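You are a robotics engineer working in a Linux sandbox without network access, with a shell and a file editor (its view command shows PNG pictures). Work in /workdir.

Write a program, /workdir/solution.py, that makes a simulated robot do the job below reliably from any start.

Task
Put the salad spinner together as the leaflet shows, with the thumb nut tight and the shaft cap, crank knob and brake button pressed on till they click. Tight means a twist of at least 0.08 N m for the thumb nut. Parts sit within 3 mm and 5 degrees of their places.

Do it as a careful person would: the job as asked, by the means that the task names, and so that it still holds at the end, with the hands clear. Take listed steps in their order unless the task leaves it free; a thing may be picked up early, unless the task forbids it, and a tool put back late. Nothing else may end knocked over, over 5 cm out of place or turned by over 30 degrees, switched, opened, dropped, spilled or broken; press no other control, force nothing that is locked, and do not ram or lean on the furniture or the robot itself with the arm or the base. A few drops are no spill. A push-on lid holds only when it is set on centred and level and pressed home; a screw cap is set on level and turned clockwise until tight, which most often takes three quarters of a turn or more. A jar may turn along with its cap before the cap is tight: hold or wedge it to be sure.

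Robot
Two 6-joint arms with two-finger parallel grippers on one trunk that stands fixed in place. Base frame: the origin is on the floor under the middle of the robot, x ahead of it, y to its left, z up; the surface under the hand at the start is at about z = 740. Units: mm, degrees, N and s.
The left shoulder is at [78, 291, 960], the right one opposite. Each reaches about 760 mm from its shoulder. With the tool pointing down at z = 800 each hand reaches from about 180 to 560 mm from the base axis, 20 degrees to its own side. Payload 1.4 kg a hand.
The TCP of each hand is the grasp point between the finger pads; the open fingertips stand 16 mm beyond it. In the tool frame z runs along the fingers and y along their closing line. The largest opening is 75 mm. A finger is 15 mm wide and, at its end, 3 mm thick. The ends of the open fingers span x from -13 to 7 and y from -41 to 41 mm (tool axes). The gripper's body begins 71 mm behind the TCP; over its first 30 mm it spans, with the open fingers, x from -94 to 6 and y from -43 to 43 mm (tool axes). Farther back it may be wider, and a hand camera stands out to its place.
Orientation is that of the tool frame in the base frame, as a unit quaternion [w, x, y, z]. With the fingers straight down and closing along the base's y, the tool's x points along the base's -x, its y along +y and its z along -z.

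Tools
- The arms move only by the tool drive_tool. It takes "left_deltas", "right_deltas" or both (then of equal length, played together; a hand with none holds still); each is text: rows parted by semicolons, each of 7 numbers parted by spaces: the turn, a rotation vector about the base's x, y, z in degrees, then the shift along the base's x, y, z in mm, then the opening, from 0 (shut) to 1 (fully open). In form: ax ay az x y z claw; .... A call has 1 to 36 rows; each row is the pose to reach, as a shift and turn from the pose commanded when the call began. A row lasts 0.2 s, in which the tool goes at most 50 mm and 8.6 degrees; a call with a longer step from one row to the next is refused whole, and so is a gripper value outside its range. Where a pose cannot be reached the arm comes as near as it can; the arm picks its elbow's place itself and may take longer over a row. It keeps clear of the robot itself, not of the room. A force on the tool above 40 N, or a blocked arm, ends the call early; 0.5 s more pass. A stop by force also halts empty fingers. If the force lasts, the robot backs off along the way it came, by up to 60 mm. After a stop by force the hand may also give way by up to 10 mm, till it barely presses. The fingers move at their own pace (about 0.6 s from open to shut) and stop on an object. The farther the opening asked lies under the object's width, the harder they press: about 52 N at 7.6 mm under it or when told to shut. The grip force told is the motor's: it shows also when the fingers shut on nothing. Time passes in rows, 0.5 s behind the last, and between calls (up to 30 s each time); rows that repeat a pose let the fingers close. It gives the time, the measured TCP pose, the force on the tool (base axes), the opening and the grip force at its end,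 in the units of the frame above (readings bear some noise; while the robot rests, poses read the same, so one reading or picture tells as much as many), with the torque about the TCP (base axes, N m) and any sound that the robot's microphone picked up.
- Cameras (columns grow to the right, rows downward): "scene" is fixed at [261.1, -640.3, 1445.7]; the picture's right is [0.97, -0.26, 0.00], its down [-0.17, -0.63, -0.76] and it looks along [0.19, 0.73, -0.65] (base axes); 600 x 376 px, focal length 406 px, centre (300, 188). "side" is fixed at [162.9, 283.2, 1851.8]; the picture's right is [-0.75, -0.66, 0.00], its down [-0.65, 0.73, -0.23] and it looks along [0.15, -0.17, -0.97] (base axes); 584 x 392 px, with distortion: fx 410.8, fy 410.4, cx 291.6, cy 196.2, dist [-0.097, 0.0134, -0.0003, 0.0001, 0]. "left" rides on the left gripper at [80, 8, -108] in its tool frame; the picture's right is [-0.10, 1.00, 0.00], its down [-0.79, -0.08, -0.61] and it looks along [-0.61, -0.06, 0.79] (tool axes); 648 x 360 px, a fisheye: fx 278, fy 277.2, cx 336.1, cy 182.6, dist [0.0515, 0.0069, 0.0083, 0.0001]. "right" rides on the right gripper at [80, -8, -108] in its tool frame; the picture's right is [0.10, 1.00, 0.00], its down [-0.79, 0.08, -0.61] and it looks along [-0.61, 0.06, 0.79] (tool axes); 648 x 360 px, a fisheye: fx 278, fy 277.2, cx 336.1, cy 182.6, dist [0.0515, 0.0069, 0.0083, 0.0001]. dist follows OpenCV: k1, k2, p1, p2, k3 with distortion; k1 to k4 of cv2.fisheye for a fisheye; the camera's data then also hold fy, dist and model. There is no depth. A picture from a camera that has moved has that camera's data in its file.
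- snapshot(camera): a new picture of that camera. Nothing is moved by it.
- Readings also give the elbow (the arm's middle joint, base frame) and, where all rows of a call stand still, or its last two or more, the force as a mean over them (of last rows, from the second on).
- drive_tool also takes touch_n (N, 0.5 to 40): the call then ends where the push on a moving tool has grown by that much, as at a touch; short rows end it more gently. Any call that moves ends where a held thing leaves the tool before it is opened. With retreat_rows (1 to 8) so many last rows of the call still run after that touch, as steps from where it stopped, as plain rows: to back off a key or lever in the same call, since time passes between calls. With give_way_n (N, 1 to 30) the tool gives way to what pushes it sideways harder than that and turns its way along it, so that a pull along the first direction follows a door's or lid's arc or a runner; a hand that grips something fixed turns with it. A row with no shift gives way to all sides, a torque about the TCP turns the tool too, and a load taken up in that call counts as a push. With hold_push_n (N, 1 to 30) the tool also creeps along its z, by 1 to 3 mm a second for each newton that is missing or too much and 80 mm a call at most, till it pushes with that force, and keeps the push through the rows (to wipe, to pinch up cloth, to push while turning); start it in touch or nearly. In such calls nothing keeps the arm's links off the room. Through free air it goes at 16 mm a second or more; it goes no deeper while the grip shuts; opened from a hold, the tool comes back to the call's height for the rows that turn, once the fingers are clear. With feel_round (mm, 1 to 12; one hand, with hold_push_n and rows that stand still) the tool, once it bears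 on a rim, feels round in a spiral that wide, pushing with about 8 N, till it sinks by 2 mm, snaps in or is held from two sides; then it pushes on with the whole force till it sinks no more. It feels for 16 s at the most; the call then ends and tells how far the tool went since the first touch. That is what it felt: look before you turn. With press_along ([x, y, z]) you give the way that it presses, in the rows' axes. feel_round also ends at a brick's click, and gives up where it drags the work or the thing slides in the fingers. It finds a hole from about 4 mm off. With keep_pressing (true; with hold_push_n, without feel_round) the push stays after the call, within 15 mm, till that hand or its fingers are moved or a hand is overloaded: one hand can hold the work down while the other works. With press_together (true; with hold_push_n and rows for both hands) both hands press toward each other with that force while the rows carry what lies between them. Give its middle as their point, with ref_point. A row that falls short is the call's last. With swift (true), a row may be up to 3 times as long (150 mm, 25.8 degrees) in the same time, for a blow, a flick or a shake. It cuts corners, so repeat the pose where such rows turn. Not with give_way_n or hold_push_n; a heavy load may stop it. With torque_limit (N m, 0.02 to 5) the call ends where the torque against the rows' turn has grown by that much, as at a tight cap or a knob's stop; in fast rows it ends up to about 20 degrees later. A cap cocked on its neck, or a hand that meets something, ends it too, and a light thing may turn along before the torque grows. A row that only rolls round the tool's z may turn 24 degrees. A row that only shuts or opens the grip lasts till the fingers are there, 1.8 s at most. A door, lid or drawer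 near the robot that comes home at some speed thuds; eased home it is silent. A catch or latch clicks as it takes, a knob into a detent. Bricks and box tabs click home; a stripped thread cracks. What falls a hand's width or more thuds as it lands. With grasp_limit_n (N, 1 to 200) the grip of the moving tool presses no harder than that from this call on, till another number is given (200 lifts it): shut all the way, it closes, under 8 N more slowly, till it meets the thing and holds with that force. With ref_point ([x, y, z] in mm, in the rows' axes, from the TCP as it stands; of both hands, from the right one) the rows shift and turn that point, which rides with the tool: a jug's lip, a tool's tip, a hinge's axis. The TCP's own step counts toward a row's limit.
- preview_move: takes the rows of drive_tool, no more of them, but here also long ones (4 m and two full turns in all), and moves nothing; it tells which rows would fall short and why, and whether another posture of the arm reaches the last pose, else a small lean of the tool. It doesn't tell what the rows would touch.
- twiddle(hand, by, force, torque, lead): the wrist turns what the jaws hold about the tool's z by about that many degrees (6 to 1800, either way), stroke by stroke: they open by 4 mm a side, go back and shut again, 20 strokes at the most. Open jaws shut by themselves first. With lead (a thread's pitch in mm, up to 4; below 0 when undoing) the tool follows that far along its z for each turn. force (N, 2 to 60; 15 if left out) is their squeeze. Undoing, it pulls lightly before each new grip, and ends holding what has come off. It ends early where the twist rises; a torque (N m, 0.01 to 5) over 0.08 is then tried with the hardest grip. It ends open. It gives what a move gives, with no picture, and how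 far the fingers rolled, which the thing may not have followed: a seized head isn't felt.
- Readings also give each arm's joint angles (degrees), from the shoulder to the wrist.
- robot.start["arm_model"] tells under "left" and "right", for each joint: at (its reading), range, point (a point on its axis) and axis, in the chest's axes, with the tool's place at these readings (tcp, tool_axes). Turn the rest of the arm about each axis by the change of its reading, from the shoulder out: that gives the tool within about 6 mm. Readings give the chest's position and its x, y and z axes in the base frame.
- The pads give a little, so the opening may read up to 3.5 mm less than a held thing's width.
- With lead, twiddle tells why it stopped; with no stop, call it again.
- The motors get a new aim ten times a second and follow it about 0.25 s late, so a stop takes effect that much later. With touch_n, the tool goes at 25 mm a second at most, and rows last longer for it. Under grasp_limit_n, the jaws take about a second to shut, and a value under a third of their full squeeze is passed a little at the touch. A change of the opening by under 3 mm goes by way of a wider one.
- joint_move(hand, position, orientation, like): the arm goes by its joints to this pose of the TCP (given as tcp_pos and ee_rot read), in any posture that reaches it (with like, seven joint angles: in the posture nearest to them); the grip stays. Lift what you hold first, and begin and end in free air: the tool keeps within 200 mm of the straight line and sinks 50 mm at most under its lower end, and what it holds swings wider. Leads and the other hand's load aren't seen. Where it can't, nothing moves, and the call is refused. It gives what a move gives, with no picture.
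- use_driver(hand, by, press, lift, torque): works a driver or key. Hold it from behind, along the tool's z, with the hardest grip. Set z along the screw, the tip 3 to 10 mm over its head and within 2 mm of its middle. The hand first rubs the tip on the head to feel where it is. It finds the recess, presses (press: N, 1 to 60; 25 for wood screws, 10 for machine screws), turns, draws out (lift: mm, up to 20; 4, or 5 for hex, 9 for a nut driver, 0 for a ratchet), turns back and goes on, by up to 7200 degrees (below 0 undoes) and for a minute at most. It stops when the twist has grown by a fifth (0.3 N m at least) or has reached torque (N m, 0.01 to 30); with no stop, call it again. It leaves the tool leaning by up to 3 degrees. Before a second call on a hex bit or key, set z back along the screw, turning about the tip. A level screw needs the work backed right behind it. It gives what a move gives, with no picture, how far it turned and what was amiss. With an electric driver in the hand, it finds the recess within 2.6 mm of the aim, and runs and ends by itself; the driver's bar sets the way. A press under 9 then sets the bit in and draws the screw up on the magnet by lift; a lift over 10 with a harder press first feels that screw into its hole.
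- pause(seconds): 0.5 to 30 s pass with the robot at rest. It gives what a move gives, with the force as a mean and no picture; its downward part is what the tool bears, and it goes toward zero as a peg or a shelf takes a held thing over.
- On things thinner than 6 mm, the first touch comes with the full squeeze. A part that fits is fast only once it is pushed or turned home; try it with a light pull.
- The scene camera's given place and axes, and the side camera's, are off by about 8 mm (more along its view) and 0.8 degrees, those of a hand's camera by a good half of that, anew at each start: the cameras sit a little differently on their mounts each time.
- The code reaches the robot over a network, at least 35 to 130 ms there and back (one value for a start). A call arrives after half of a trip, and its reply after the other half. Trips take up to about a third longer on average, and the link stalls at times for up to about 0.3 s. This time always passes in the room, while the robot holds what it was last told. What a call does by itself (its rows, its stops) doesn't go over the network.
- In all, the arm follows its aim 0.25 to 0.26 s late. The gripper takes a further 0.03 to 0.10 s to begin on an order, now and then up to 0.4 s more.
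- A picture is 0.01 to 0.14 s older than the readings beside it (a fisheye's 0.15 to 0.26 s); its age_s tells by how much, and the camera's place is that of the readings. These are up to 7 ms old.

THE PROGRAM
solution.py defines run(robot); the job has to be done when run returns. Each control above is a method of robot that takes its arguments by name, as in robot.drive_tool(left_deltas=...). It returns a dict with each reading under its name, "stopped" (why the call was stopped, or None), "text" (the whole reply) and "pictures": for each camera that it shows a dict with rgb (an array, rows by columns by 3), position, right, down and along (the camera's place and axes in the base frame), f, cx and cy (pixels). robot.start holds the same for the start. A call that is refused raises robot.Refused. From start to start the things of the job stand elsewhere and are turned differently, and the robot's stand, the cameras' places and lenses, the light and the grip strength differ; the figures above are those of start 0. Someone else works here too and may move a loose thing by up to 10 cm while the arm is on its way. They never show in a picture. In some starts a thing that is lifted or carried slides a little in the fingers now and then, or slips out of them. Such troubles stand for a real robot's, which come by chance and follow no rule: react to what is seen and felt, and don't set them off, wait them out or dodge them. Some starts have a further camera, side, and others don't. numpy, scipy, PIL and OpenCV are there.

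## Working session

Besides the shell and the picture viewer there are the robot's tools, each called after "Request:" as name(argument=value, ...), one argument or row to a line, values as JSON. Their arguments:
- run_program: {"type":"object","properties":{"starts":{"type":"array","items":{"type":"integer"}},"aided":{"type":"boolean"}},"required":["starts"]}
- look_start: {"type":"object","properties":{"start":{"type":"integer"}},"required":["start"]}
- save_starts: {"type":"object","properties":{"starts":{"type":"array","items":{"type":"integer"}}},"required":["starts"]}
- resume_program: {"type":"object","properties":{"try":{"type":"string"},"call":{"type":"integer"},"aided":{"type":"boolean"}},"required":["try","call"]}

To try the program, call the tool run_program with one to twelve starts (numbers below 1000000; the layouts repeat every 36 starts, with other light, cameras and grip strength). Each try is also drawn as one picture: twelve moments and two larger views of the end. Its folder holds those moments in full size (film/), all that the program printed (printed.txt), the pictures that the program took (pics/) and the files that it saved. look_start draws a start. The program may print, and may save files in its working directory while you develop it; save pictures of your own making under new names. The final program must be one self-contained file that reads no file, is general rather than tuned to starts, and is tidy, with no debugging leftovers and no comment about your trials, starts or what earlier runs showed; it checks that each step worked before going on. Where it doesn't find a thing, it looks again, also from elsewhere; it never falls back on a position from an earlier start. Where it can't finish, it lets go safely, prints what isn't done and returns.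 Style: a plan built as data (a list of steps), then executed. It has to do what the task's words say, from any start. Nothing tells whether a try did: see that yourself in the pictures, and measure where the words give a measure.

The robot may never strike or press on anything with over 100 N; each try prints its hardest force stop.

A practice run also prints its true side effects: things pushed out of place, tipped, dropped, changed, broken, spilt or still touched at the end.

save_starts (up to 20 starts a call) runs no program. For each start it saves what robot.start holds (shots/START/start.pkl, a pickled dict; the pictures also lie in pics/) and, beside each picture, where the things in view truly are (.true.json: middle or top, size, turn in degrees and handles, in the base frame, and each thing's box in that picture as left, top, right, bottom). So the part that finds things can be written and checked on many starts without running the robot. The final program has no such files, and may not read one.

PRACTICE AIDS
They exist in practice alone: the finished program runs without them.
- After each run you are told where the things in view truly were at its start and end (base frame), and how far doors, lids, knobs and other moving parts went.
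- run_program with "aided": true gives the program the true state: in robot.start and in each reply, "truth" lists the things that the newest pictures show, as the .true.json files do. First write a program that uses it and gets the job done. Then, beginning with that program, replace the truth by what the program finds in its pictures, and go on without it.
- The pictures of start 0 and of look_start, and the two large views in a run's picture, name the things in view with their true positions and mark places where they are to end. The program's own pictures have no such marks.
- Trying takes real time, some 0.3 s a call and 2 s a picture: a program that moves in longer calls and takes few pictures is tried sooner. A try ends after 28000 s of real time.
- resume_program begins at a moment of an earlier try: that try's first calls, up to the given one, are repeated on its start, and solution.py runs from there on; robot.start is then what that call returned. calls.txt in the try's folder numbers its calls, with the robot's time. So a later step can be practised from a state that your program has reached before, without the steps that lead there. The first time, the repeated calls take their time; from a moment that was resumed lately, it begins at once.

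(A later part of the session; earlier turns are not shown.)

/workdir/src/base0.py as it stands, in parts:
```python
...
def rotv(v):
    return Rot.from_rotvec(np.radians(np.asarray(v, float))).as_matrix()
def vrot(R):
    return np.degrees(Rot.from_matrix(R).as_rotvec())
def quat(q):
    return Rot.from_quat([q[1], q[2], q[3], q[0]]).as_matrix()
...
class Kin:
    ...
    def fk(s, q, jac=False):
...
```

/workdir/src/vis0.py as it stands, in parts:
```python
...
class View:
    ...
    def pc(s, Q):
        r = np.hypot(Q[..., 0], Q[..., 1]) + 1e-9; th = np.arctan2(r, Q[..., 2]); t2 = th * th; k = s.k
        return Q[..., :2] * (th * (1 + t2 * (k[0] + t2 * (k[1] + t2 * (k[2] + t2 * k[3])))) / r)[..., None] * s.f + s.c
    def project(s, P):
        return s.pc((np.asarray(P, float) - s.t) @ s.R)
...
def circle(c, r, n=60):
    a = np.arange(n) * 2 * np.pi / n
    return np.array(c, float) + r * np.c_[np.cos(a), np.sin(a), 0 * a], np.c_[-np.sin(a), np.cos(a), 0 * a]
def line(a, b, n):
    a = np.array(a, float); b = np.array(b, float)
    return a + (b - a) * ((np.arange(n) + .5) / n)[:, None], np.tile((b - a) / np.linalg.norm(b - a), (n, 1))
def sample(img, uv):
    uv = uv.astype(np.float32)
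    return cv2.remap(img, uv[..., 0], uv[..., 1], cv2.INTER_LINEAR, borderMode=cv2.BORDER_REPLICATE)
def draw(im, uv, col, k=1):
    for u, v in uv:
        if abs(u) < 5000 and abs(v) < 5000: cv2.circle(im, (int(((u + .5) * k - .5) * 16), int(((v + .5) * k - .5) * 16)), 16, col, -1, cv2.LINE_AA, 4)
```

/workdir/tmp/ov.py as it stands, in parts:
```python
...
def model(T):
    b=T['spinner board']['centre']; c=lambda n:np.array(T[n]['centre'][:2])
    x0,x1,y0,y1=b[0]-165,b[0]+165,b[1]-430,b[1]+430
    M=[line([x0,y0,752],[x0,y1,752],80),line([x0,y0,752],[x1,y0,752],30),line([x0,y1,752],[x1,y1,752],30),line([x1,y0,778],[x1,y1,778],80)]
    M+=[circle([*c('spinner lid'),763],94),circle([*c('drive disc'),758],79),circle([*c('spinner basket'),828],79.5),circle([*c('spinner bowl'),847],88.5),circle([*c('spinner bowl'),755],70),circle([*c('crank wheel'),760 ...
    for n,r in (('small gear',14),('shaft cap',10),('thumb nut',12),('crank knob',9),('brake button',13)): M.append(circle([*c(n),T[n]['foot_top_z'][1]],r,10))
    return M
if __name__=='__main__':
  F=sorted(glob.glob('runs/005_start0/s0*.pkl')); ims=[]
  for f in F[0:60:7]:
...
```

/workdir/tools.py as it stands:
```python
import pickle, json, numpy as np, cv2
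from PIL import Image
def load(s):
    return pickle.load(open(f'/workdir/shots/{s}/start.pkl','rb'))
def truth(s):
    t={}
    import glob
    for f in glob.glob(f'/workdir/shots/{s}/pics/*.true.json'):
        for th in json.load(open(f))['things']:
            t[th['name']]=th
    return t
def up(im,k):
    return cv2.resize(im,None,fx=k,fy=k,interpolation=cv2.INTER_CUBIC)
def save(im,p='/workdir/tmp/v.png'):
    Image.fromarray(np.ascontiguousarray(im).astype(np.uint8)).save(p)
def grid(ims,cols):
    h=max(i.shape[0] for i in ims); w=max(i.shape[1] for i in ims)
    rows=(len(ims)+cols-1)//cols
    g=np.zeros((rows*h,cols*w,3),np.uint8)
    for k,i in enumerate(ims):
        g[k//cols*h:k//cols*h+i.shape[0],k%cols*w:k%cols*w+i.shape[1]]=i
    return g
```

View /workdir/tmp/v.png

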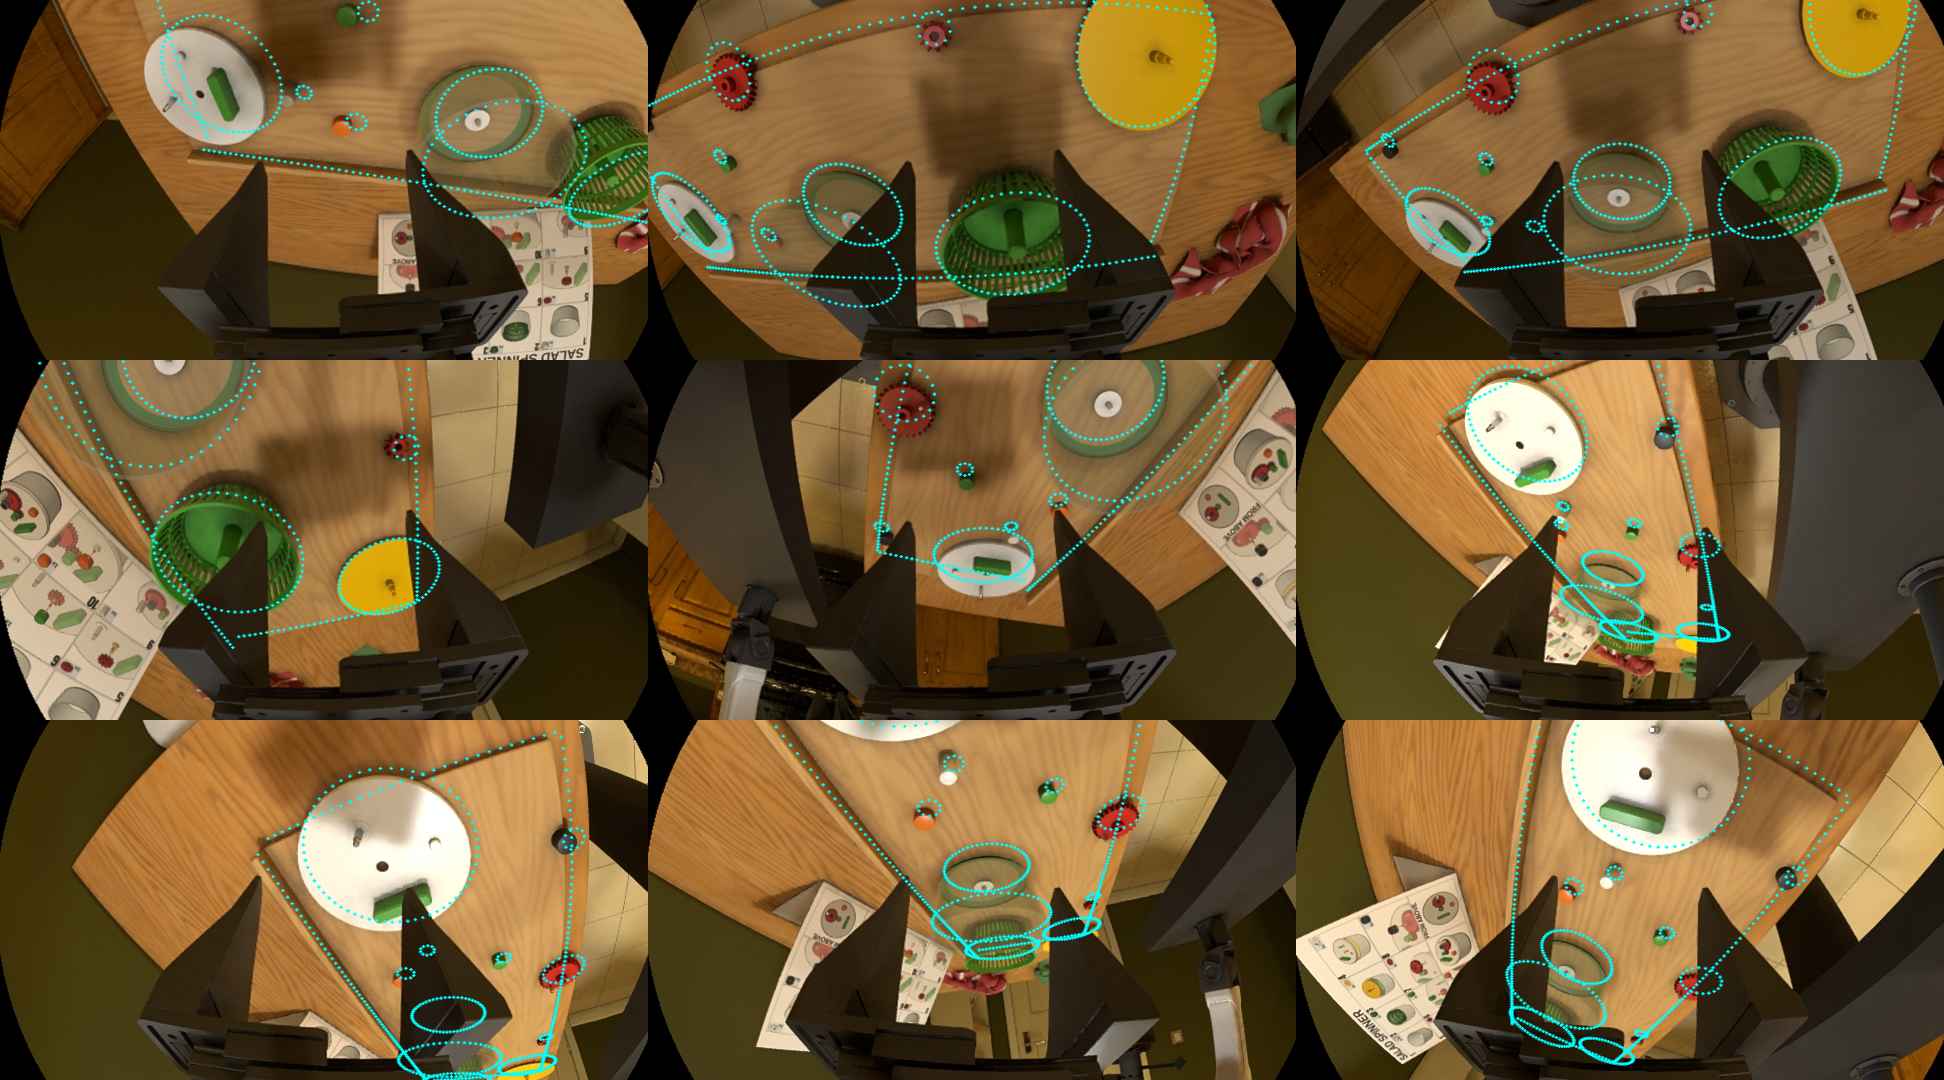

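```bash
cd /workdir; cat > tmp/pnp.py <<'E'
import sys; sys.path.insert(0,'src')
from vis0 import *
from tools import *
import glob
from scipy.ndimage import gaussian_filter1d
DIM=dict(lidz=763,lidr=94,discz=758,discr=79,baskz=828,baskr=79.5,bowlz=847,bowlr=88.5,ringz=755,ringr=68,ringi=55,hubz=758,hubr=15,x0=-165,y0=-430,y1=430,tx=-205,lidhole=7)
def model(T,D,cam):
    b=T['spinner board']['centre']; c=lambda n:np.array(T[n]['centre'][:2])
    x0,x1,y0,y1=b[0]+D['x0'],b[0]+150,b[1]+D['y0'],b[1]+D['y1']
    M={}
    M['front']=line([x0,y0,752],[x0,y1,752],60); M['table']=line([b[0]+D['tx'],y0,740],[b[0]+D['tx'],y1,740],60)
    M['s0']=line([x0,y0,752],[x1,y0,752],20); M['s1']=line([x0,y1,752],[x1,y1,752],20)
    if T['spinner lid']['tilt']==0:
        M['lid']=circle([*c('spinner lid'),D['lidz']],D['lidr']); M['hole']=circle([*c('spinner lid'),D['lidz']],D['lidhole'],12)
    if T['drive disc']['tilt']==0: M['disc']=circle([*c('drive disc'),D['discz']],D['discr'])
    M['bask']=circle([*c('spinner basket'),D['baskz']],D['baskr'])
    M['bowl']=circle([*c('spinner bowl'),D['bowlz']],D['bowlr'])
    M['ring']=circle([*c('spinner bowl'),D['ringz']],D['ringi'],40); M['hub']=circle([*c('spinner bowl'),D['hubz']],D['hubr'],20)
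    for n,r in (('shaft cap',10),('thumb nut',12),('crank knob',9),('brake button',13)):
        P,Tn=circle([*c(n),T[n]['foot_top_z'][1]-.5],r,16); k=((P-[*c(n),0])[:,:2]@(c(n)-cam[:2]))>0
        P=P.copy(); P[~k,2]=T[n]['foot_top_z'][0]+.3
        M[n]=(P,Tn)
    P=np.vstack([m[0] for m in M.values()]); Tn=np.vstack([m[1] for m in M.values()])
    return P,Tn,np.concatenate([[k]*len(m[0]) for k,m in M.items()])
def normals(v,P,Tn):
    uv=v.project(P); d=v.project(P+Tn*.1)-uv; d/=np.linalg.norm(d,axis=1)[:,None]+1e-9
    return uv,np.c_[d[:,1],-d[:,0]]
def feat(img):
    L=np.log(cv2.GaussianBlur(img,(0,0),.7)+12); m=L.mean(2,keepdims=True)
    return (L-m)*2.5+m*.6
def measure(v,uv,n,rad):
    s=np.arange(-rad-2,rad+2.01,.5); pts=uv[:,None]+s[None,:,None]*n[:,None]
    pr=sample(v.ft,pts); g=np.linalg.norm(pr[:,2:]-pr[:,:-2],axis=2); s1=s[1:-1]
    raw=sample(v.sm,pts); gr=np.linalg.norm(raw[:,2:]-raw[:,:-2],axis=2)
    pk=np.zeros_like(g,bool); pk[:,1:-1]=(g[:,1:-1]>=g[:,2:])&(g[:,1:-1]>g[:,:-2])
    sc=np.where(pk&(abs(s1)<=rad),np.minimum(g,.25)*np.exp(-.5*(s1/(rad*.6))**2),0)
    j=sc.argmax(1); i=np.arange(len(j)); j=np.clip(j,3,len(s1)-4)
    w=np.stack([gr[i,j+k] for k in range(-3,4)],1); w=np.maximum(w-.5*w.max(1,keepdims=True),0)+1e-6
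    off=s1[j]+(w@np.arange(-3,4))/w.sum(1)*.5
    return off,sc.max(1)>.04
def inmask(mask,uv):
    ok=(uv[:,0]>3)&(uv[:,0]<644)&(uv[:,1]>3)&(uv[:,1]<356)
    ok[ok]=mask[uv[ok,1].astype(int),uv[ok,0].astype(int)]
    return ok
def fit(v,T,D,mask,coarse=True):
    R0,t0=v.R0,v.t0
    if coarse:
        P,Tn,nm=model(T,D,v.t); gx=cv2.Sobel(v.ft,-1,1,0)/8; gy=cv2.Sobel(v.ft,-1,0,1)/8
        E=[cv2.GaussianBlur(x*mask,(0,0),2) for x in ((gx*gx).sum(2),(gx*gy).sum(2),(gy*gy).sum(2))]; E=np.dstack(E).astype(np.float32)
        uv,n=normals(v,P,Tn); ok=inmask(mask,uv); P=P[ok]; n=n[ok]; piv=t0+R0@[0,30,-60]
        best=(-1,)
        G=np.stack(np.meshgrid(*[np.arange(-5,5.1,.625)]*3),-1).reshape(-1,3); Rs=Rot.from_rotvec(np.radians(G)).as_matrix()
        Q=np.einsum('gnj,gjk->gnk',(P-piv)[None]-np.einsum('gij,j->gi',Rs,t0-piv)[:,None],Rs@R0)
        e=sample(E,v.pc(Q)); sc=np.minimum(np.sqrt(np.abs(e[...,0]*n[:,0]**2+2*e[...,1]*n[:,0]*n[:,1]+e[...,2]*n[:,1]**2)),.08).sum(1)
        g=sc.argmax(); v.R=Rs[g]@R0; v.t=piv+Rs[g]@(t0-piv)
    for rad in ((7,7,5,5,3,3,2,2) if coarse else (3,2,2)):
        P,Tn,nm=model(T,D,v.t); uv,n=normals(v,P,Tn); off,ok=measure(v,uv,n,rad); ok&=inmask(mask,uv)
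        tg=uv+n*off[:,None]
        for it in range(3):
            Q=(P-v.t)@v.R; r=((v.pc(Q)-tg)*n).sum(1); J=[]
            for k in range(3):
                e=np.eye(3)[k]; J.append(((v.pc(Q-.01*e)-v.pc(Q))*n).sum(1)/.01)
            for k in range(3):
                e=np.eye(3)[k]; J.append(((v.pc(Q-np.cross(e,Q)*math.radians(.01))-v.pc(Q))*n).sum(1)/.01)
            J=np.array(J).T; w=ok/(1+(r/(rad*.2))**2)**2
            pr=np.array([1/10]*3+[1/4]*3)**2*(rad*.5)**2; x0=np.r_[(v.t-t0)@v.R,vrot(R0.T@v.R)]
            H=J.T@(J*w[:,None])+np.diag(pr); dx=-np.linalg.solve(H,J.T@(w*r)+pr*x0)
            v.t=v.t+v.R@dx[:3]; v.R=v.R@rotv(dx[3:])
    v.obs=(tg,n,w,nm,J,r); v.cov=np.linalg.inv(H)*.3**2; v.inl=(ok&(abs(r)<.6)).sum(); v.tot=inmask(mask,uv).sum()
def loadrun(run):
    V=[]
    for f in sorted(glob.glob(run+'/s0*.pkl')):
        d=pickle.load(open(f,'rb')); v=View(d['pic']); v.d=d; v.R0,v.t0=v.R.copy(),v.t.copy(); v.ft=feat(v.img); v.sm=cv2.GaussianBlur(v.img,(0,0),.5); v.run=run; V.append(v)
    for h in('left','right'):
        m=np.percentile([v.img[...,0]-v.img[...,2] for v in V if v.d['cam']==h],85,axis=0)
        mask=cv2.erode((m>30).astype(np.uint8),np.ones((7,7)))>0
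        for v in V:
            if v.d['cam']==h: v.mask=mask
    return V
if __name__=='__main__':
    V=sum([loadrun('runs/005_start%d'%s) for s in (0,1,18)],[]); D=dict(DIM); keys=list(D)
    for rnd in range(5):
        for v in V: fit(v,v.d['truth'],D,v.mask,rnd in(0,2))
        A=np.eye(len(keys))*.05; b=np.zeros(len(keys))
        for v in V:
            if v.inl<.4*v.tot: continue
            tg,n,w,nm,J,r=v.obs; f=lambda D:((v.project(model(v.d['truth'],D,v.t)[0])-tg)*n).sum(1); r=f(D)
            K=np.array([(f({**D,k:D[k]+.05})-r)/.05 for k in keys]).T
            Hi=np.linalg.inv(J.T@(J*w[:,None])+1e-3*np.eye(6)); C=K.T@(J*w[:,None])
            A+=K.T@(K*w[:,None])-C@Hi@C.T; b+=K.T@(w*r)-C@Hi@J.T@(w*r)
        for k in ('lidr','baskz','bowlz','discr'): i=keys.index(k); A[i,i]+=300; b[i]+=300*(D[k]-DIM[k])
        for k,x in zip(keys,np.linalg.solve(A,b)): D[k]-=1.5*x
        print({k:round(float(x),1) for k,x in D.items()},np.mean([v.inl/v.tot for v in V]))
    pickle.dump([dict(run=v.run,h=v.d['cam'],last=v.d['last'],R=v.R,t=v.t,R0=v.R0,t0=v.t0,cov=v.cov,q=v.inl/v.tot) for v in V],open('tmp/poses.pkl','wb'))
    ims=[]
    for v in V[:60:7]:
        im=v.rgb.copy(); uv=v.project(model(v.d['truth'],D,v.t)[0]); w=v.obs[2]; draw(im,uv[w>.3],(0,255,255)); draw(im,uv[w<=.3],(255,0,255)); ims.append(im)
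    save(grid(ims,3))
E
time python3 tmp/pnp.py
```

```text
{'lidz': 763.0, 'lidr': 93.9, 'discz': 759.1, 'discr': 79.0, 'baskz': 828.0, 'baskr': 79.3, 'bowlz': 847.1, 'bowlr': 88.6, 'ringz': 754.8, 'ringr': 68.0, 'ringi': 55.8, 'hubz': 758.9, 'hubr': 15.4, 'x0': -164.8, 'y0': -429.7, 'y1': 429.9, 'tx': -204.8, 'lidhole': 6.7} 0.5699850921516819
{'lidz': 763.1, 'lidr': 93.8, 'discz': 759.8, 'discr': 79.0, 'baskz': 828.0, 'baskr': 79.2, 'bowlz': 847.1, 'bowlr': 88.6, 'ringz': 754.6, 'ringr': 68.0, 'ringi': 56.5, 'hubz': 759.5, 'hubr': 15.7, 'x0': -164.7, 'y0': -429.5, 'y1': 429.7, 'tx': -204.6, 'lidhole': 6.4} 0.5987759498455557
{'lidz': 763.1, 'lidr': 93.8, 'discz': 760.5, 'discr': 79.0, 'baskz': 827.9, 'baskr': 79.2, 'bowlz': 847.2, 'bowlr': 88.7, 'ringz': 754.1, 'ringr': 68.0, 'ringi': 57.6, 'hubz': 759.9, 'hubr': 15.9, 'x0': -164.6, 'y0': -429.3, 'y1': 429.4, 'tx': -204.5, 'lidhole': 6.3} 0.6391139726360231
{'lidz': 763.1, 'lidr': 93.8, 'discz': 761.1, 'discr': 79.0, 'baskz': 827.9, 'baskr': 79.2, 'bowlz': 847.2, 'bowlr': 88.7, 'ringz': 753.3, 'ringr': 68.0, 'ringi': 58.8, 'hubz': 760.1, 'hubr': 16.0, 'x0': -164.5, 'y0': -429.2, 'y1': 429.1, 'tx': -204.3, 'lidhole': 6.2} 0.6599937565021612
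{'lidz': 763.1, 'lidr': 93.8, 'discz': 761.4, 'discr': 79.0, 'baskz': 827.9, 'baskr': 79.1, 'bowlz': 847.2, 'bowlr': 88.7, 'ringz': 752.7, 'ringr': 68.0, 'ringi': 59.7, 'hubz': 760.2, 'hubr': 16.0, 'x0': -164.4, 'y0': -429.1, 'y1': 428.8, 'tx': -204.2, 'lidhole': 6.1} 0.6848380019161037
real	1m40.720s
user	1m32.511s
sys	0m7.878s
```

View /workdir/tmp/v.png

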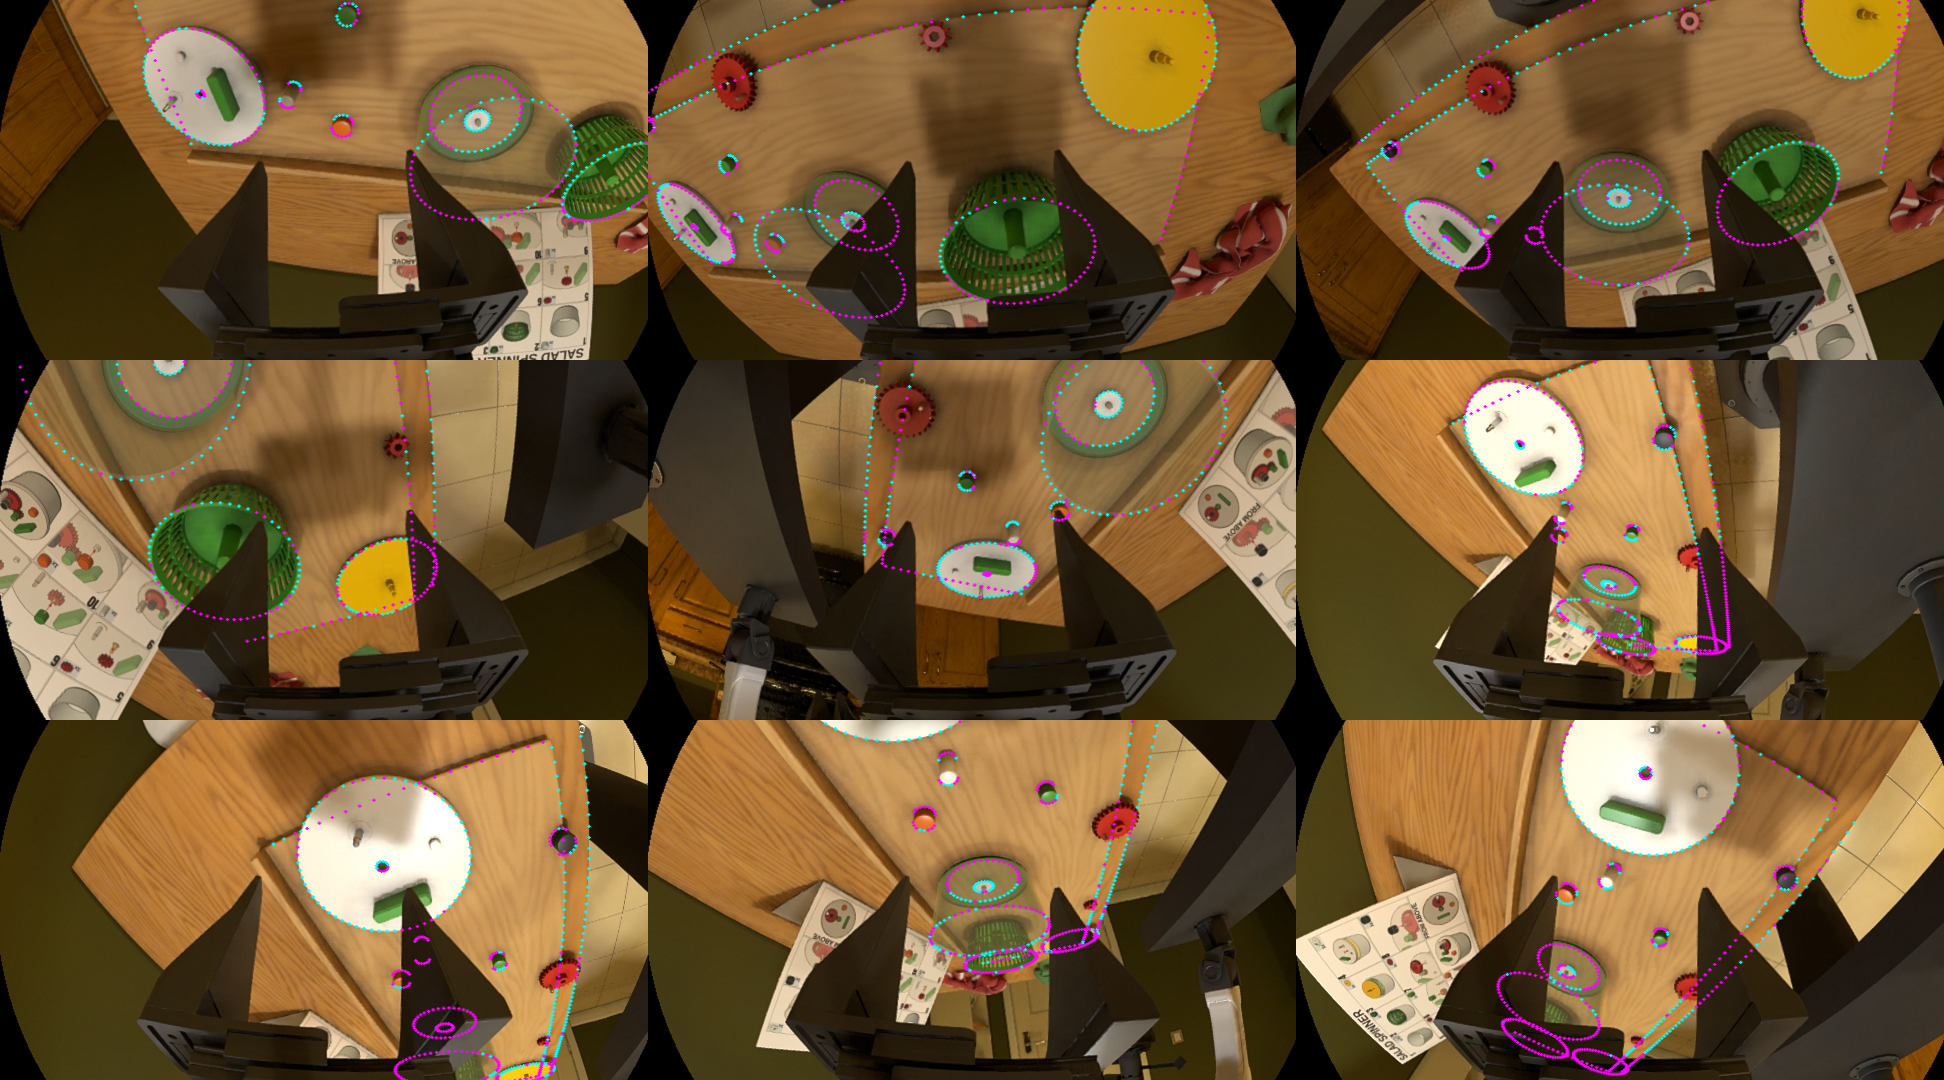

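```bash
cd /workdir; sed -i "s/^DIM=.*/DIM=dict(lidz=763,lidr=94,discz=762,discr=79,baskz=828,baskr=79.2,bowlz=847,bowlr=88.7,ringz=752.5,ringr=68,ringi=61,hubz=760,hubr=16,x0=-164.4,y0=-429,y1=429,tx=-204.2,lidhole=6)/; s/for rnd in range(5)/for rnd in range(3)/; s/rnd in(0,2)/rnd==0/; s/w=ok\/(1+(r\/(rad\*.2))\*\*2)\*\*2/w=ok\/(1+(r\/(rad*.35))**2)**2/" tmp/pnp.py; python3 tmp/pnp.py; cat > tmp/err.py <<'E'
import sys; sys.path.insert(0,'src')
from vis0 import *
from tools import *
from scipy.optimize import least_squares
np.set_printoptions(precision=2,suppress=True,linewidth=200)
A=pickle.load(open('tmp/poses.pkl','rb'))
def getset(run,h):
    st=pickle.load(open(run+'/start.pkl','rb')); K=Kin(st['arm_model'][h],np.array(st['chest position']))
    S=[a for a in A if a['run']==run and a['h']==h and a['q']>.55]
    for a in S:
        a['j']=np.array(a['last'][h+'_joint angles'])[[0,1,3,4,5,6]]
        p,R,J,P=K.fk(a['j'],True); a['p']=np.array(a['last'][h+'_tcp_pos']); a['Rt']=quat(a['last'][h+'_ee_rot']); a['fkerr']=np.r_[p-a['p'],vrot(R@a['Rt'].T)]
        a['A']=J[3:].T; a['P']=P
        com=[(P[1]+P[2])/2,(P[2]+P[3])/2,P[4],a['p']+a['Rt']@[-30,0,-95]]; ms=[1.4,1.,.5,.9]; first=[1,2,3,5]
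        a['tau']=np.array([sum(a['A'][i]@np.cross((c-P[i])/1000,[0,0,-9.81*m]) for c,m,f in zip(com,ms,first) if f>=i) for i in range(6)])
        a['Jc']=np.vstack([(np.cross(a['A'],a['t0']-P)*math.pi/180@a['R0']).T,(a['A']@a['R0']).T])
        a['e']=np.r_[(a['t']-a['t0'])@a['R0'],vrot(a['R0'].T@a['R'])]
    return S
if __name__=='__main__':
  for run in sorted({a['run'] for a in A}):
    for h in('left','right'):
        S=getset(run,h); print(run,h,len(S),'fk',np.abs([a['fkerr'] for a in S]).max(0))
        print(' e mean',np.mean([a['e'] for a in S],0),'sd',np.std([a['e'] for a in S],0),'meas sd',np.median([np.sqrt(np.diag(a['cov'])) for a in S],0))
        for name,F,pr in (('off',lambda a:np.c_[np.eye(6),a['Jc']],[4]*3+[.5]*3+[3]*6),('off+sag',lambda a:np.c_[np.eye(6),a['Jc'],a['Jc']*a['tau']],[4]*3+[.5]*3+[3]*6+[3]*6),
            ('off+sag+sign',lambda a:np.c_[np.eye(6),a['Jc'],a['Jc']*a['tau'],a['Jc']*np.tanh(a['tau']/.05)],[4]*3+[.5]*3+[3]*6+[3]*12)):
            W=[np.linalg.inv(a['cov']*4+np.diag([.3]*3+[.05]*3)**2) for a in S]
            H=sum(F(a).T@w@F(a) for a,w in zip(S,W))+np.diag(1/np.array(pr)**2.); x=np.linalg.solve(H,sum(F(a).T@w@a['e'] for a,w in zip(S,W)))
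            r=np.array([a['e']-F(a)@x for a in S]); print(' ',name,'res',np.sqrt((r**2).mean(0)),x)
E
python3 tmp/err.py
```

```text
{'lidz': 763.2, 'lidr': 93.7, 'discz': 762.0, 'discr': 79.0, 'baskz': 827.9, 'baskr': 78.9, 'bowlz': 847.4, 'bowlr': 88.8, 'ringz': 752.4, 'ringr': 68.0, 'ringi': 60.0, 'hubz': 760.5, 'hubr': 16.0, 'x0': -164.3, 'y0': -429.0, 'y1': 428.5, 'tx': -204.1, 'lidhole': 6.0} 0.7054780437507511
{'lidz': 763.3, 'lidr': 93.5, 'discz': 762.1, 'discr': 79.0, 'baskz': 827.8, 'baskr': 78.8, 'bowlz': 847.4, 'bowlr': 88.8, 'ringz': 752.6, 'ringr': 68.0, 'ringi': 60.0, 'hubz': 760.4, 'hubr': 16.0, 'x0': -164.3, 'y0': -429.0, 'y1': 428.4, 'tx': -204.1, 'lidhole': 6.0} 0.7520963691425373
{'lidz': 763.4, 'lidr': 93.5, 'discz': 762.1, 'discr': 79.0, 'baskz': 827.8, 'baskr': 78.8, 'bowlz': 847.4, 'bowlr': 88.7, 'ringz': 752.6, 'ringr': 68.0, 'ringi': 60.0, 'hubz': 760.5, 'hubr': 16.0, 'x0': -164.3, 'y0': -429.0, 'y1': 428.4, 'tx': -204.1, 'lidhole': 6.0} 0.7564131291801189
runs/005_start0 left 30 fk [0.49 0.53 0.43 0.16 0.17 0.17]
 e mean [ 5.7   0.92  1.43  1.9  -0.33  1.56] sd [4.13 3.38 2.24 0.91 1.45 1.2 ] meas sd [0.15 0.19 0.09 0.03 0.02 0.02]
  off res [2.86 2.82 1.81 0.25 0.24 0.17] [ 0.19 -3.34  2.94 -0.06  0.22 -0.8  -0.05  2.26 -2.97  3.51  1.11 -2.2 ]
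  off+sag res [2.88 2.59 1.66 0.19 0.25 0.18] [ 0.15 -5.33  4.98 -0.06  0.35 -0.86 -0.02  2.7  -4.66  4.04  1.05 -2.3   0.   -0.07  0.23  0.69  0.01  0.49]
  off+sag+sign res [2.86 2.63 1.71 0.22 0.22 0.16] [ 0.25 -5.12  4.91 -0.1   0.37 -0.87  0.01  1.36 -2.34  4.    1.05 -2.29  0.   -0.07  0.24  0.58 -2.75 -0.64  0.    1.36 -2.34  0.04  0.45  0.07]
runs/005_start0 right 29 fk [0.48 0.58 0.52 0.16 0.17 0.13]
 e mean [-0.82 -1.45  1.28  2.09  0.4   0.51] sd [1.88 2.06 2.13 0.58 1.07 0.91] meas sd [0.19 0.19 0.13 0.03 0.03 0.02]
  off res [1.92 2.47 1.38 0.21 0.24 0.18] [ 1.28 -3.73  5.54  0.3   0.02  0.69 -0.04  1.03 -1.76  2.69  1.24 -0.47]
  off+sag res [1.9  2.37 1.3  0.24 0.21 0.18] [ 1.33 -4.83  6.46  0.27  0.04  0.63 -0.06  1.33 -4.32  3.04  1.24 -0.43  0.   -0.03  0.43  0.15  0.43  0.72]
  off+sag+sign res [1.91 2.38 1.26 0.24 0.21 0.19] [ 1.34 -4.68  6.43  0.26  0.04  0.61 -0.08  0.67 -2.08  2.98  1.24 -0.43  0.   -0.03  0.41  0.04 -1.1  -0.5   0.    0.67 -2.08  0.08  0.23  0.07]
runs/005_start1 left 29 fk [0.54 0.65 0.46 0.12 0.14 0.15]
 e mean [-5.09 -7.38  0.95 -2.19  0.23  0.43] sd [4.21 4.89 2.56 1.04 1.47 1.26] meas sd [0.22 0.26 0.13 0.04 0.03 0.02]
  off res [3.45 3.06 2.32 0.27 0.28 0.27] [-2.95 -0.87 -5.37 -0.05 -0.08  0.03  0.59 -1.64  3.13 -4.23  0.73  0.42]
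  off+sag res [2.99 2.82 2.2  0.33 0.24 0.2 ] [-2.46 -2.53 -2.33  0.21 -0.1   0.11  0.66 -3.47  3.03 -3.84  0.72  0.56  0.    0.18 -0.02  0.41  1.46  2.22]
  off+sag+sign res [2.99 2.82 2.2  0.35 0.24 0.2 ] [-2.38 -2.55 -2.34  0.21 -0.09  0.12  0.66 -1.73  1.58 -3.85  0.72  0.57  0.    0.18 -0.05  0.15  2.11 -0.88  0.   -1.73  1.58  0.12 -0.11  0.19]
runs/005_start1 right 30 fk [0.36 0.75 0.64 0.12 0.13 0.16]
 e mean [ 5.84  2.98 -8.11 -0.76 -1.75  1.41] sd [1.57 3.21 1.69 0.88 0.37 0.36] meas sd [0.29 0.34 0.2  0.05 0.04 0.04]
  off res [1.18 1.75 1.79 0.33 0.2  0.26] [-0.95  3.47 -9.6  -0.68  0.25  0.09  0.57  0.04  0.16 -0.56  1.14  2.82]
  off+sag res [1.08 1.75 1.74 0.32 0.21 0.2 ] [-0.6   2.45 -7.9  -0.59  0.22  0.16  0.55 -0.8   0.91 -0.55  1.15  2.73  0.    0.06 -0.15  0.59  0.63  2.38]
  off+sag+sign res [1.07 1.75 1.74 0.32 0.21 0.2 ] [-0.6   2.41 -7.88 -0.59  0.22  0.16  0.55 -0.4   0.46 -0.54  1.15  2.73  0.    0.06 -0.16  0.59  0.81 -1.77  0.   -0.4   0.46  0.   -0.03  0.24]
runs/005_start18 left 30 fk [0.43 0.47 0.61 0.13 0.2  0.15]
 e mean [-5.54 -0.67 -6.27 -1.27  1.02 -1.8 ] sd [3.96 2.95 2.16 0.53 0.86 0.72] meas sd [0.17 0.22 0.1  0.03 0.02 0.02]
  off res [2.97 2.5  1.89 0.27 0.33 0.29] [ -0.94   5.23 -10.9   -0.24  -0.09   0.19  -0.15  -1.16   2.67  -2.9   -0.39   2.07]
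  off+sag res [2.61 2.4  1.73 0.3  0.27 0.24] [-1.03  4.01 -8.47 -0.06  0.    0.27 -0.14 -2.65  2.42 -2.61 -0.45  2.08  0.    0.15  0.02  0.42  0.72  1.03]
  off+sag+sign res [2.62 2.36 1.74 0.29 0.26 0.23] [-0.9   4.17 -8.58 -0.09  0.05  0.27 -0.12 -1.32  1.3  -2.67 -0.47  2.07  0.    0.15 -0.01 -0.08  0.31 -0.31  0.   -1.32  1.3   0.23  0.05  0.09]
runs/005_start18 right 30 fk [0.58 0.56 0.56 0.14 0.14 0.14]
 e mean [ 4.23  0.69 -5.57  0.82 -0.53  0.5 ] sd [1.21 1.61 2.12 0.52 0.75 0.74] meas sd [0.2  0.25 0.13 0.03 0.02 0.02]
  off res [1.12 1.57 1.44 0.19 0.16 0.13] [ 3.17 -0.02 -3.97 -0.25  0.15 -0.3  -0.13  0.76 -1.04  1.71  0.63  0.85]
  off+sag res [1.23 1.5  1.46 0.16 0.16 0.11] [ 3.35 -1.06 -3.02 -0.27  0.11 -0.27 -0.15  0.69 -2.26  1.9   0.62  0.79  0.    0.    0.19  0.28  0.61  2.98]
  off+sag+sign res [1.23 1.5  1.46 0.16 0.16 0.11] [ 3.35 -1.07 -3.01 -0.27  0.12 -0.27 -0.15  0.35 -1.15  1.92  0.62  0.79  0.    0.    0.2   0.28  0.73 -1.42  0.    0.35 -1.15 -0.01 -0.01  0.25]
```

```bash
cd /workdir; cat > tmp/err2.py <<'E'
import sys; sys.path.insert(0,'tmp')
from err import *
def full(a):
    # general small twist at each link, expressed in link frames
    K=a['K']; cols=[]; R=np.eye(3)
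    for i in range(6):
        for k in range(3):
            d=R[:,k]; cols.append(np.r_[d@a['R0'],0,0,0])
        for k in range(3):
            d=R[:,k]; cols.append(np.r_[np.cross(d,a['t0']-a['P'][i])*math.pi/180@a['R0'],d@a['R0']])
        R=R@rotv(K.ax[i]*(a['j'][i]-K.q0[i]))
    return np.array(cols).T
def harm(a,n): 
    q=np.radians(a['j'])*n; return np.c_[a['Jc']*np.sin(q),a['Jc']*np.cos(q)]
def posonly(a):
    J=np.zeros((6,6)); J[:3]=(np.cross(a['A'],a['p']-a['P'])*math.pi/180@a['R0']).T; return J
M={'off':lambda a:(np.c_[np.eye(6),a['Jc']],[4]*3+[.5]*3+[3]*6),
 'full':lambda a:(np.c_[np.eye(6),full(a)],[4]*3+[3]*3+([3]*3+[2]*3)*6),
 'off+tr':lambda a:(np.c_[np.eye(6),a['Jc'],np.r_[a['R0'].T,np.zeros((3,3))]],[4]*3+[.5]*3+[3]*6+[20]*3),
 'off+pos':lambda a:(np.c_[np.eye(6),a['Jc'],posonly(a)],[4]*3+[.5]*3+[3]*12),
 'off+h1':lambda a:(np.c_[np.eye(6),a['Jc'],harm(a,1)],[4]*3+[.5]*3+[3]*6+[1]*12),
 'off+h12':lambda a:(np.c_[np.eye(6),a['Jc'],harm(a,1),harm(a,2)],[4]*3+[.5]*3+[3]*6+[1]*24),
 'full+sag':lambda a:(np.c_[np.eye(6),full(a),a['Jc']*a['tau']],[4]*3+[3]*3+([3]*3+[2]*3)*6+[1]*6),
}
if __name__=='__main__':
  for run in sorted({a['run'] for a in A}):
    for h in('left','right'):
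        S=getset(run,h); print(run,h); st=pickle.load(open(run+'/start.pkl','rb')); K=Kin(st['arm_model'][h],np.array(st['chest position']))
        for a in S: a['K']=K
        for name,f in M.items():
            Fs=[f(a)[0] for a in S]; pr=f(S[0])[1]
            W=[np.linalg.inv(a['cov']*4+np.diag([.3]*3+[.05]*3)**2) for a in S]
            H=sum(F.T@w@F for F,w in zip(Fs,W))+np.diag(1/np.array(pr)**2.); x=np.linalg.solve(H,sum(F.T@w@a['e'] for a,F,w in zip(S,Fs,W)))
            r=np.array([a['e']-F@x for a,F in zip(S,Fs)]); print('  %-9s'%name,np.sqrt((r**2).mean(0)),x if name in('off+pos','off+tr') else '')
E
python3 tmp/err2.py
```

```text
runs/005_start0 left
  off       [2.86 2.82 1.81 0.25 0.24 0.17] 
  full      [0.71 0.86 0.39 0.2  0.18 0.14] 
  off+tr    [0.84 0.96 0.69 0.21 0.25 0.18] [ 1.5   0.32 -1.93 -0.19 -0.14 -0.3   0.35  0.06 -0.04  2.96  1.01 -1.21 12.3  -1.13 -5.93]
  off+pos   [2.85 2.58 1.75 0.22 0.24 0.17] [ -9.4   -2.73   3.17  -0.1   -0.03  -0.49   0.26   1.37  -0.32   1.82   1.1   -1.5   -0.47   0.06  -1.62   0.51  -0.3  -14.02]
  off+h1    [1.97 1.97 1.05 0.21 0.19 0.37] 
  off+h12   [1.93 1.96 1.06 0.21 0.18 0.38] 
  full+sag  [0.56 0.65 0.34 0.11 0.11 0.1 ] 
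runs/005_start0 right
  off       [1.92 2.47 1.38 0.21 0.24 0.18] 
  full      [0.93 0.89 0.64 0.16 0.17 0.17] 
  off+tr    [0.96 1.05 0.63 0.2  0.18 0.21] [ 0.99 -2.96  1.36  0.19  0.33  0.18  0.26  0.07 -0.25  2.34  1.22  0.39  8.13  1.88 -2.57]
  off+pos   [1.68 1.96 1.29 0.21 0.2  0.19] [-1.57 -4.52  5.14  0.27  0.01  0.53  0.38  0.64  0.16  1.25  1.22  0.05 -0.44 -0.41 -0.9   0.2   0.05  3.98]
  off+h1    [1.61 2.18 1.12 0.27 0.22 0.22] 
  off+h12   [1.6  2.11 1.16 0.26 0.22 0.22] 
  full+sag  [0.73 0.75 0.61 0.09 0.1  0.13] 
runs/005_start1 left
  off       [3.45 3.06 2.32 0.27 0.28 0.27] 
  full      [0.92 0.77 0.48 0.14 0.16 0.13] 
  off+tr    [1.14 1.06 0.99 0.19 0.19 0.19] [ -1.87  -1.46  -2.45   0.12  -0.18  -0.01   0.17  -0.24  -0.63  -2.13   0.89   0.06 -11.04  -0.79  -5.8 ]
  off+pos   [2.97 2.47 2.3  0.23 0.23 0.19] [-6.    0.19 -4.43  0.02 -0.22  0.05 -0.32 -0.88 -0.15 -1.83  0.79 -0.38  0.99  0.72  1.45 -0.23 -0.11 -4.39]
  off+h1    [2.56 2.08 1.86 0.32 0.28 0.22] 
  off+h12   [2.42 2.14 1.84 0.33 0.27 0.23] 
  full+sag  [0.85 0.85 0.44 0.14 0.14 0.1 ] 
runs/005_start1 right
  off       [1.18 1.75 1.79 0.33 0.2  0.26] 
  full      [1.1  1.67 1.65 0.33 0.2  0.17] 
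  off+tr    [0.96 1.65 1.76 0.33 0.2  0.22] [-0.75  3.45 -9.07 -0.64  0.16  0.24  0.37  0.26 -0.51 -0.18  1.15  2.46 -2.39  0.77 -1.18]
  off+pos   [1.03 1.82 1.8  0.34 0.2  0.22] [-0.47  4.23 -9.66 -0.59  0.15  0.23  0.55  0.1  -0.53 -0.04  1.15  2.64 -0.12  0.54 -0.09  0.4  -0.33 -0.06]
  off+h1    [1.07 1.77 1.75 0.32 0.19 0.21] 
  off+h12   [1.1  1.78 1.75 0.32 0.2  0.19] 
  full+sag  [1.05 1.57 1.56 0.29 0.19 0.15] 
runs/005_start18 left
  off       [2.97 2.5  1.89 0.27 0.33 0.29] 
  full      [0.97 0.76 0.56 0.16 0.2  0.16] 
  off+tr    [1.28 1.14 1.32 0.24 0.3  0.26] [-0.55  4.79 -9.82 -0.11 -0.06  0.14 -0.17 -0.13 -0.34 -1.08 -0.33  2.   -6.74  1.31 -5.93]
  off+pos   [2.68 2.18 1.78 0.25 0.3  0.25] [ -1.67   6.03 -10.21  -0.15  -0.13   0.2   -0.51  -0.56   0.22  -1.17  -0.34   1.74   0.32   0.41   1.19  -0.2   -0.3   -1.24]
  off+h1    [2.35 1.81 1.6  0.3  0.32 0.21] 
  off+h12   [2.3  1.87 1.58 0.31 0.31 0.2 ] 
  full+sag  [0.86 0.75 0.49 0.14 0.16 0.13] 
runs/005_start18 right
  off       [1.12 1.57 1.44 0.19 0.16 0.13] 
  full      [0.71 0.89 0.79 0.14 0.12 0.12] 
  off+tr    [0.76 1.29 1.04 0.18 0.14 0.17] [ 4.55 -0.46 -5.47 -0.3   0.05 -0.25  0.25  0.25  0.06  1.21  0.65  1.11  5.6  -1.09  1.01]
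  off+pos   [1.05 1.54 1.38 0.19 0.15 0.15] [ 2.67 -0.32 -3.87 -0.24  0.05 -0.32  0.28  0.55 -0.1   0.98  0.63  1.2  -0.42 -0.02 -0.67  0.41  0.03  0.79]
  off+h1    [0.87 1.55 1.22 0.19 0.13 0.16] 
  off+h12   [0.89 1.53 1.24 0.19 0.13 0.16] 
  full+sag  [0.63 0.88 0.76 0.1  0.09 0.1 ] 
```

```bash
cd /workdir; cat > tmp/err3.py <<'E'
import sys; sys.path.insert(0,'tmp')
from err2 import *
tr=lambda a:np.r_[a['R0'].T,np.zeros((3,3))]
M={
 'base':lambda a:(np.c_[np.eye(6),a['Jc'],tr(a)],[4]*3+[.5]*3+[3]*6+[20]*3),
 'sag':lambda a:(np.c_[np.eye(6),a['Jc'],tr(a),a['Jc']*a['tau']],[4]*3+[.5]*3+[3]*6+[20]*3+[1]*6),
 'sag+dir':lambda a:(np.c_[np.eye(6),a['Jc'],tr(a),a['Jc']*a['tau'],a['Jc']*a['dir']],[4]*3+[.5]*3+[3]*6+[20]*3+[1]*12),
 'sag+sgn':lambda a:(np.c_[np.eye(6),a['Jc'],tr(a),a['Jc']*a['tau'],a['Jc']*np.tanh(a['tau']/.03)],[4]*3+[.5]*3+[3]*6+[20]*3+[1]*12),
 'sag+h1':lambda a:(np.c_[np.eye(6),a['Jc'],tr(a),a['Jc']*a['tau'],harm(a,1)],[4]*3+[.5]*3+[3]*6+[20]*3+[1]*18),
 'all':lambda a:(np.c_[np.eye(6),a['Jc'],tr(a),a['Jc']*a['tau'],a['Jc']*a['dir'],a['Jc']*np.tanh(a['tau']/.03)],[4]*3+[.5]*3+[3]*6+[20]*3+[1]*18),
}
for run in sorted({a['run'] for a in A}):
    for h in('left','right'):
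        S=getset(run,h); print(run,h); st=pickle.load(open(run+'/start.pkl','rb')); K=Kin(st['arm_model'][h],np.array(st['chest position']))
        prev=None
        for a in A:
            if a['run']==run and a['h']==h:
                j=np.array(a['last'][h+'_joint angles'])[[0,1,3,4,5,6]]; a['dir']=np.zeros(6) if prev is None else np.tanh(j-prev); prev=j; a['K']=K
        S=[a for a in S if np.sqrt(np.trace(a['cov'][:3,:3]))<.45]
        for name,f in M.items():
            Fs=[f(a)[0] for a in S]; pr=f(S[0])[1]
            W=[np.linalg.inv(a['cov']*4+np.diag([.3]*3+[.05]*3)**2) for a in S]
            H=sum(F.T@w@F for F,w in zip(Fs,W))+np.diag(1/np.array(pr)**2.); x=np.linalg.solve(H,sum(F.T@w@a['e'] for a,F,w in zip(S,Fs,W)))
            r=np.array([a['e']-F@x for a,F in zip(S,Fs)]); print('  %-8s'%name,len(S),np.sqrt((r**2).mean(0)),x[15:] if name in('all',) else x[:21] if name=='sag' else '')
E
python3 tmp/err3.py
```

```text
runs/005_start0 left
  base     30 [0.84 0.96 0.69 0.21 0.25 0.18] 
  sag      30 [0.73 0.85 0.51 0.17 0.2  0.14] [ 1.36 -1.72  0.68 -0.1  -0.03 -0.28  0.37 -0.66  0.33  2.89  0.94 -1.23 12.66 -1.14 -3.2   0.    0.07 -0.07  0.74  0.53  0.3 ]
  sag+dir  30 [0.56 0.76 0.58 0.16 0.17 0.11] 
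  sag+sgn  30 [0.72 0.82 0.52 0.15 0.19 0.13] 
  sag+h1   30 [0.75 0.8  0.52 0.16 0.18 0.15] 
  all      30 [0.54 0.7  0.57 0.14 0.15 0.1 ] [ 0.    0.07 -0.03  0.49 -0.33 -0.06 -0.14 -0.    0.01 -0.01  0.01 -0.02  0.   -0.05 -0.01  0.09  0.15  0.04]
runs/005_start0 right
  base     27 [0.95 1.04 0.64 0.19 0.19 0.22] 
  sag      27 [0.88 0.95 0.72 0.16 0.16 0.16] [ 0.74 -4.44  2.68  0.22  0.35  0.16  0.22 -0.8   0.54  2.3   1.21  0.37  9.13  2.87 -1.89  0.    0.06 -0.12  0.67  0.81  1.06]
  sag+dir  27 [0.83 0.9  0.71 0.16 0.14 0.12] 
  sag+sgn  27 [0.87 0.95 0.72 0.16 0.15 0.16] 
  sag+h1   27 [0.93 0.94 0.73 0.16 0.12 0.13] 
  all      27 [0.81 0.92 0.71 0.16 0.14 0.12] [ 0.    0.04 -0.05  0.5   0.16 -0.19 -0.13  0.03  0.02  0.01 -0.06  0.01  0.   -0.03 -0.    0.07  0.06  0.04]
runs/005_start1 left
  base     26 [0.93 1.04 0.73 0.14 0.18 0.19] 
  sag      26 [0.89 0.98 0.77 0.14 0.15 0.15] [ -1.84  -2.48  -0.98   0.2   -0.09   0.03   0.23  -1.04  -0.87  -2.25   0.82   0.09 -10.09  -0.86  -4.36   0.     0.06   0.12   0.24   0.85   0.46]
  sag+dir  26 [0.78 0.95 0.78 0.13 0.14 0.13] 
  sag+sgn  26 [0.89 0.97 0.77 0.13 0.15 0.14] 
  sag+h1   26 [0.9  0.92 0.73 0.13 0.15 0.14] 
  all      26 [0.79 0.94 0.78 0.11 0.13 0.12] [ 0.    0.06  0.04  0.02  0.13  0.01 -0.12 -0.04 -0.01 -0.02 -0.01 -0.02  0.   -0.08 -0.06  0.15  0.06  0.12]
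runs/005_start1 right
  base     13 [0.64 1.03 0.64 0.11 0.18 0.2 ] 
  sag      13 [0.7  1.01 0.62 0.1  0.17 0.14] [-1.03  0.34 -6.42 -0.58  0.28  0.28  0.37 -0.38 -1.37 -0.41  1.27  2.52 -2.34  1.04  2.49  0.    0.05  0.23  0.33  0.49  3.47]
  sag+dir  13 [0.77 0.92 0.61 0.08 0.12 0.13] 
  sag+sgn  13 [0.7  1.   0.62 0.1  0.16 0.14] 
  sag+h1   13 [0.68 0.98 0.62 0.1  0.13 0.15] 
  all      13 [0.75 0.92 0.6  0.08 0.13 0.13] [ 0.    0.01  0.12  0.22  0.31  0.04 -0.12  0.02 -0.04 -0.01 -0.05  0.    0.    0.02 -0.1  -0.05  0.02  0.12]
runs/005_start18 left
  base     28 [1.06 1.09 1.05 0.19 0.26 0.26] 
  sag      28 [1.01 0.99 0.99 0.2  0.22 0.23] [-0.5   3.42 -7.88 -0.02  0.04  0.22 -0.11 -0.96 -0.21 -1.16 -0.39  2.05 -6.07  1.32 -4.36  0.    0.07  0.02  0.45  0.81  0.54]
  sag+dir  28 [0.85 1.03 1.03 0.19 0.2  0.19] 
  sag+sgn  28 [1.02 0.96 0.97 0.2  0.2  0.21] 
  sag+h1   28 [1.07 0.98 0.96 0.19 0.22 0.22] 
  all      28 [0.86 1.02 0.99 0.19 0.18 0.17] [ 0.    0.07 -0.02  0.11 -0.78 -0.12 -0.14 -0.01  0.03 -0.   -0.    0.    0.   -0.08 -0.03  0.18  0.2   0.11]
runs/005_start18 right
  base     23 [0.79 1.24 0.95 0.18 0.16 0.16] 
  sag      23 [0.75 1.23 0.91 0.16 0.15 0.14] [ 4.85 -2.55 -3.85 -0.26  0.02 -0.11  0.23 -0.45  0.76  1.16  0.7   0.97  6.23 -0.7   1.95  0.    0.05 -0.13  0.67  1.04  1.7 ]
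  sag+dir  23 [0.64 1.1  0.77 0.15 0.1  0.1 ] 
  sag+sgn  23 [0.74 1.23 0.89 0.16 0.15 0.14] 
  sag+h1   23 [0.71 1.15 0.83 0.14 0.1  0.14] 
  all      23 [0.64 1.1  0.77 0.15 0.1  0.1 ] [ 0.    0.02 -0.04  0.51  0.45  0.03 -0.14  0.03  0.01 -0.   -0.03  0.02  0.    0.01 -0.    0.56  0.06  0.  ]
```

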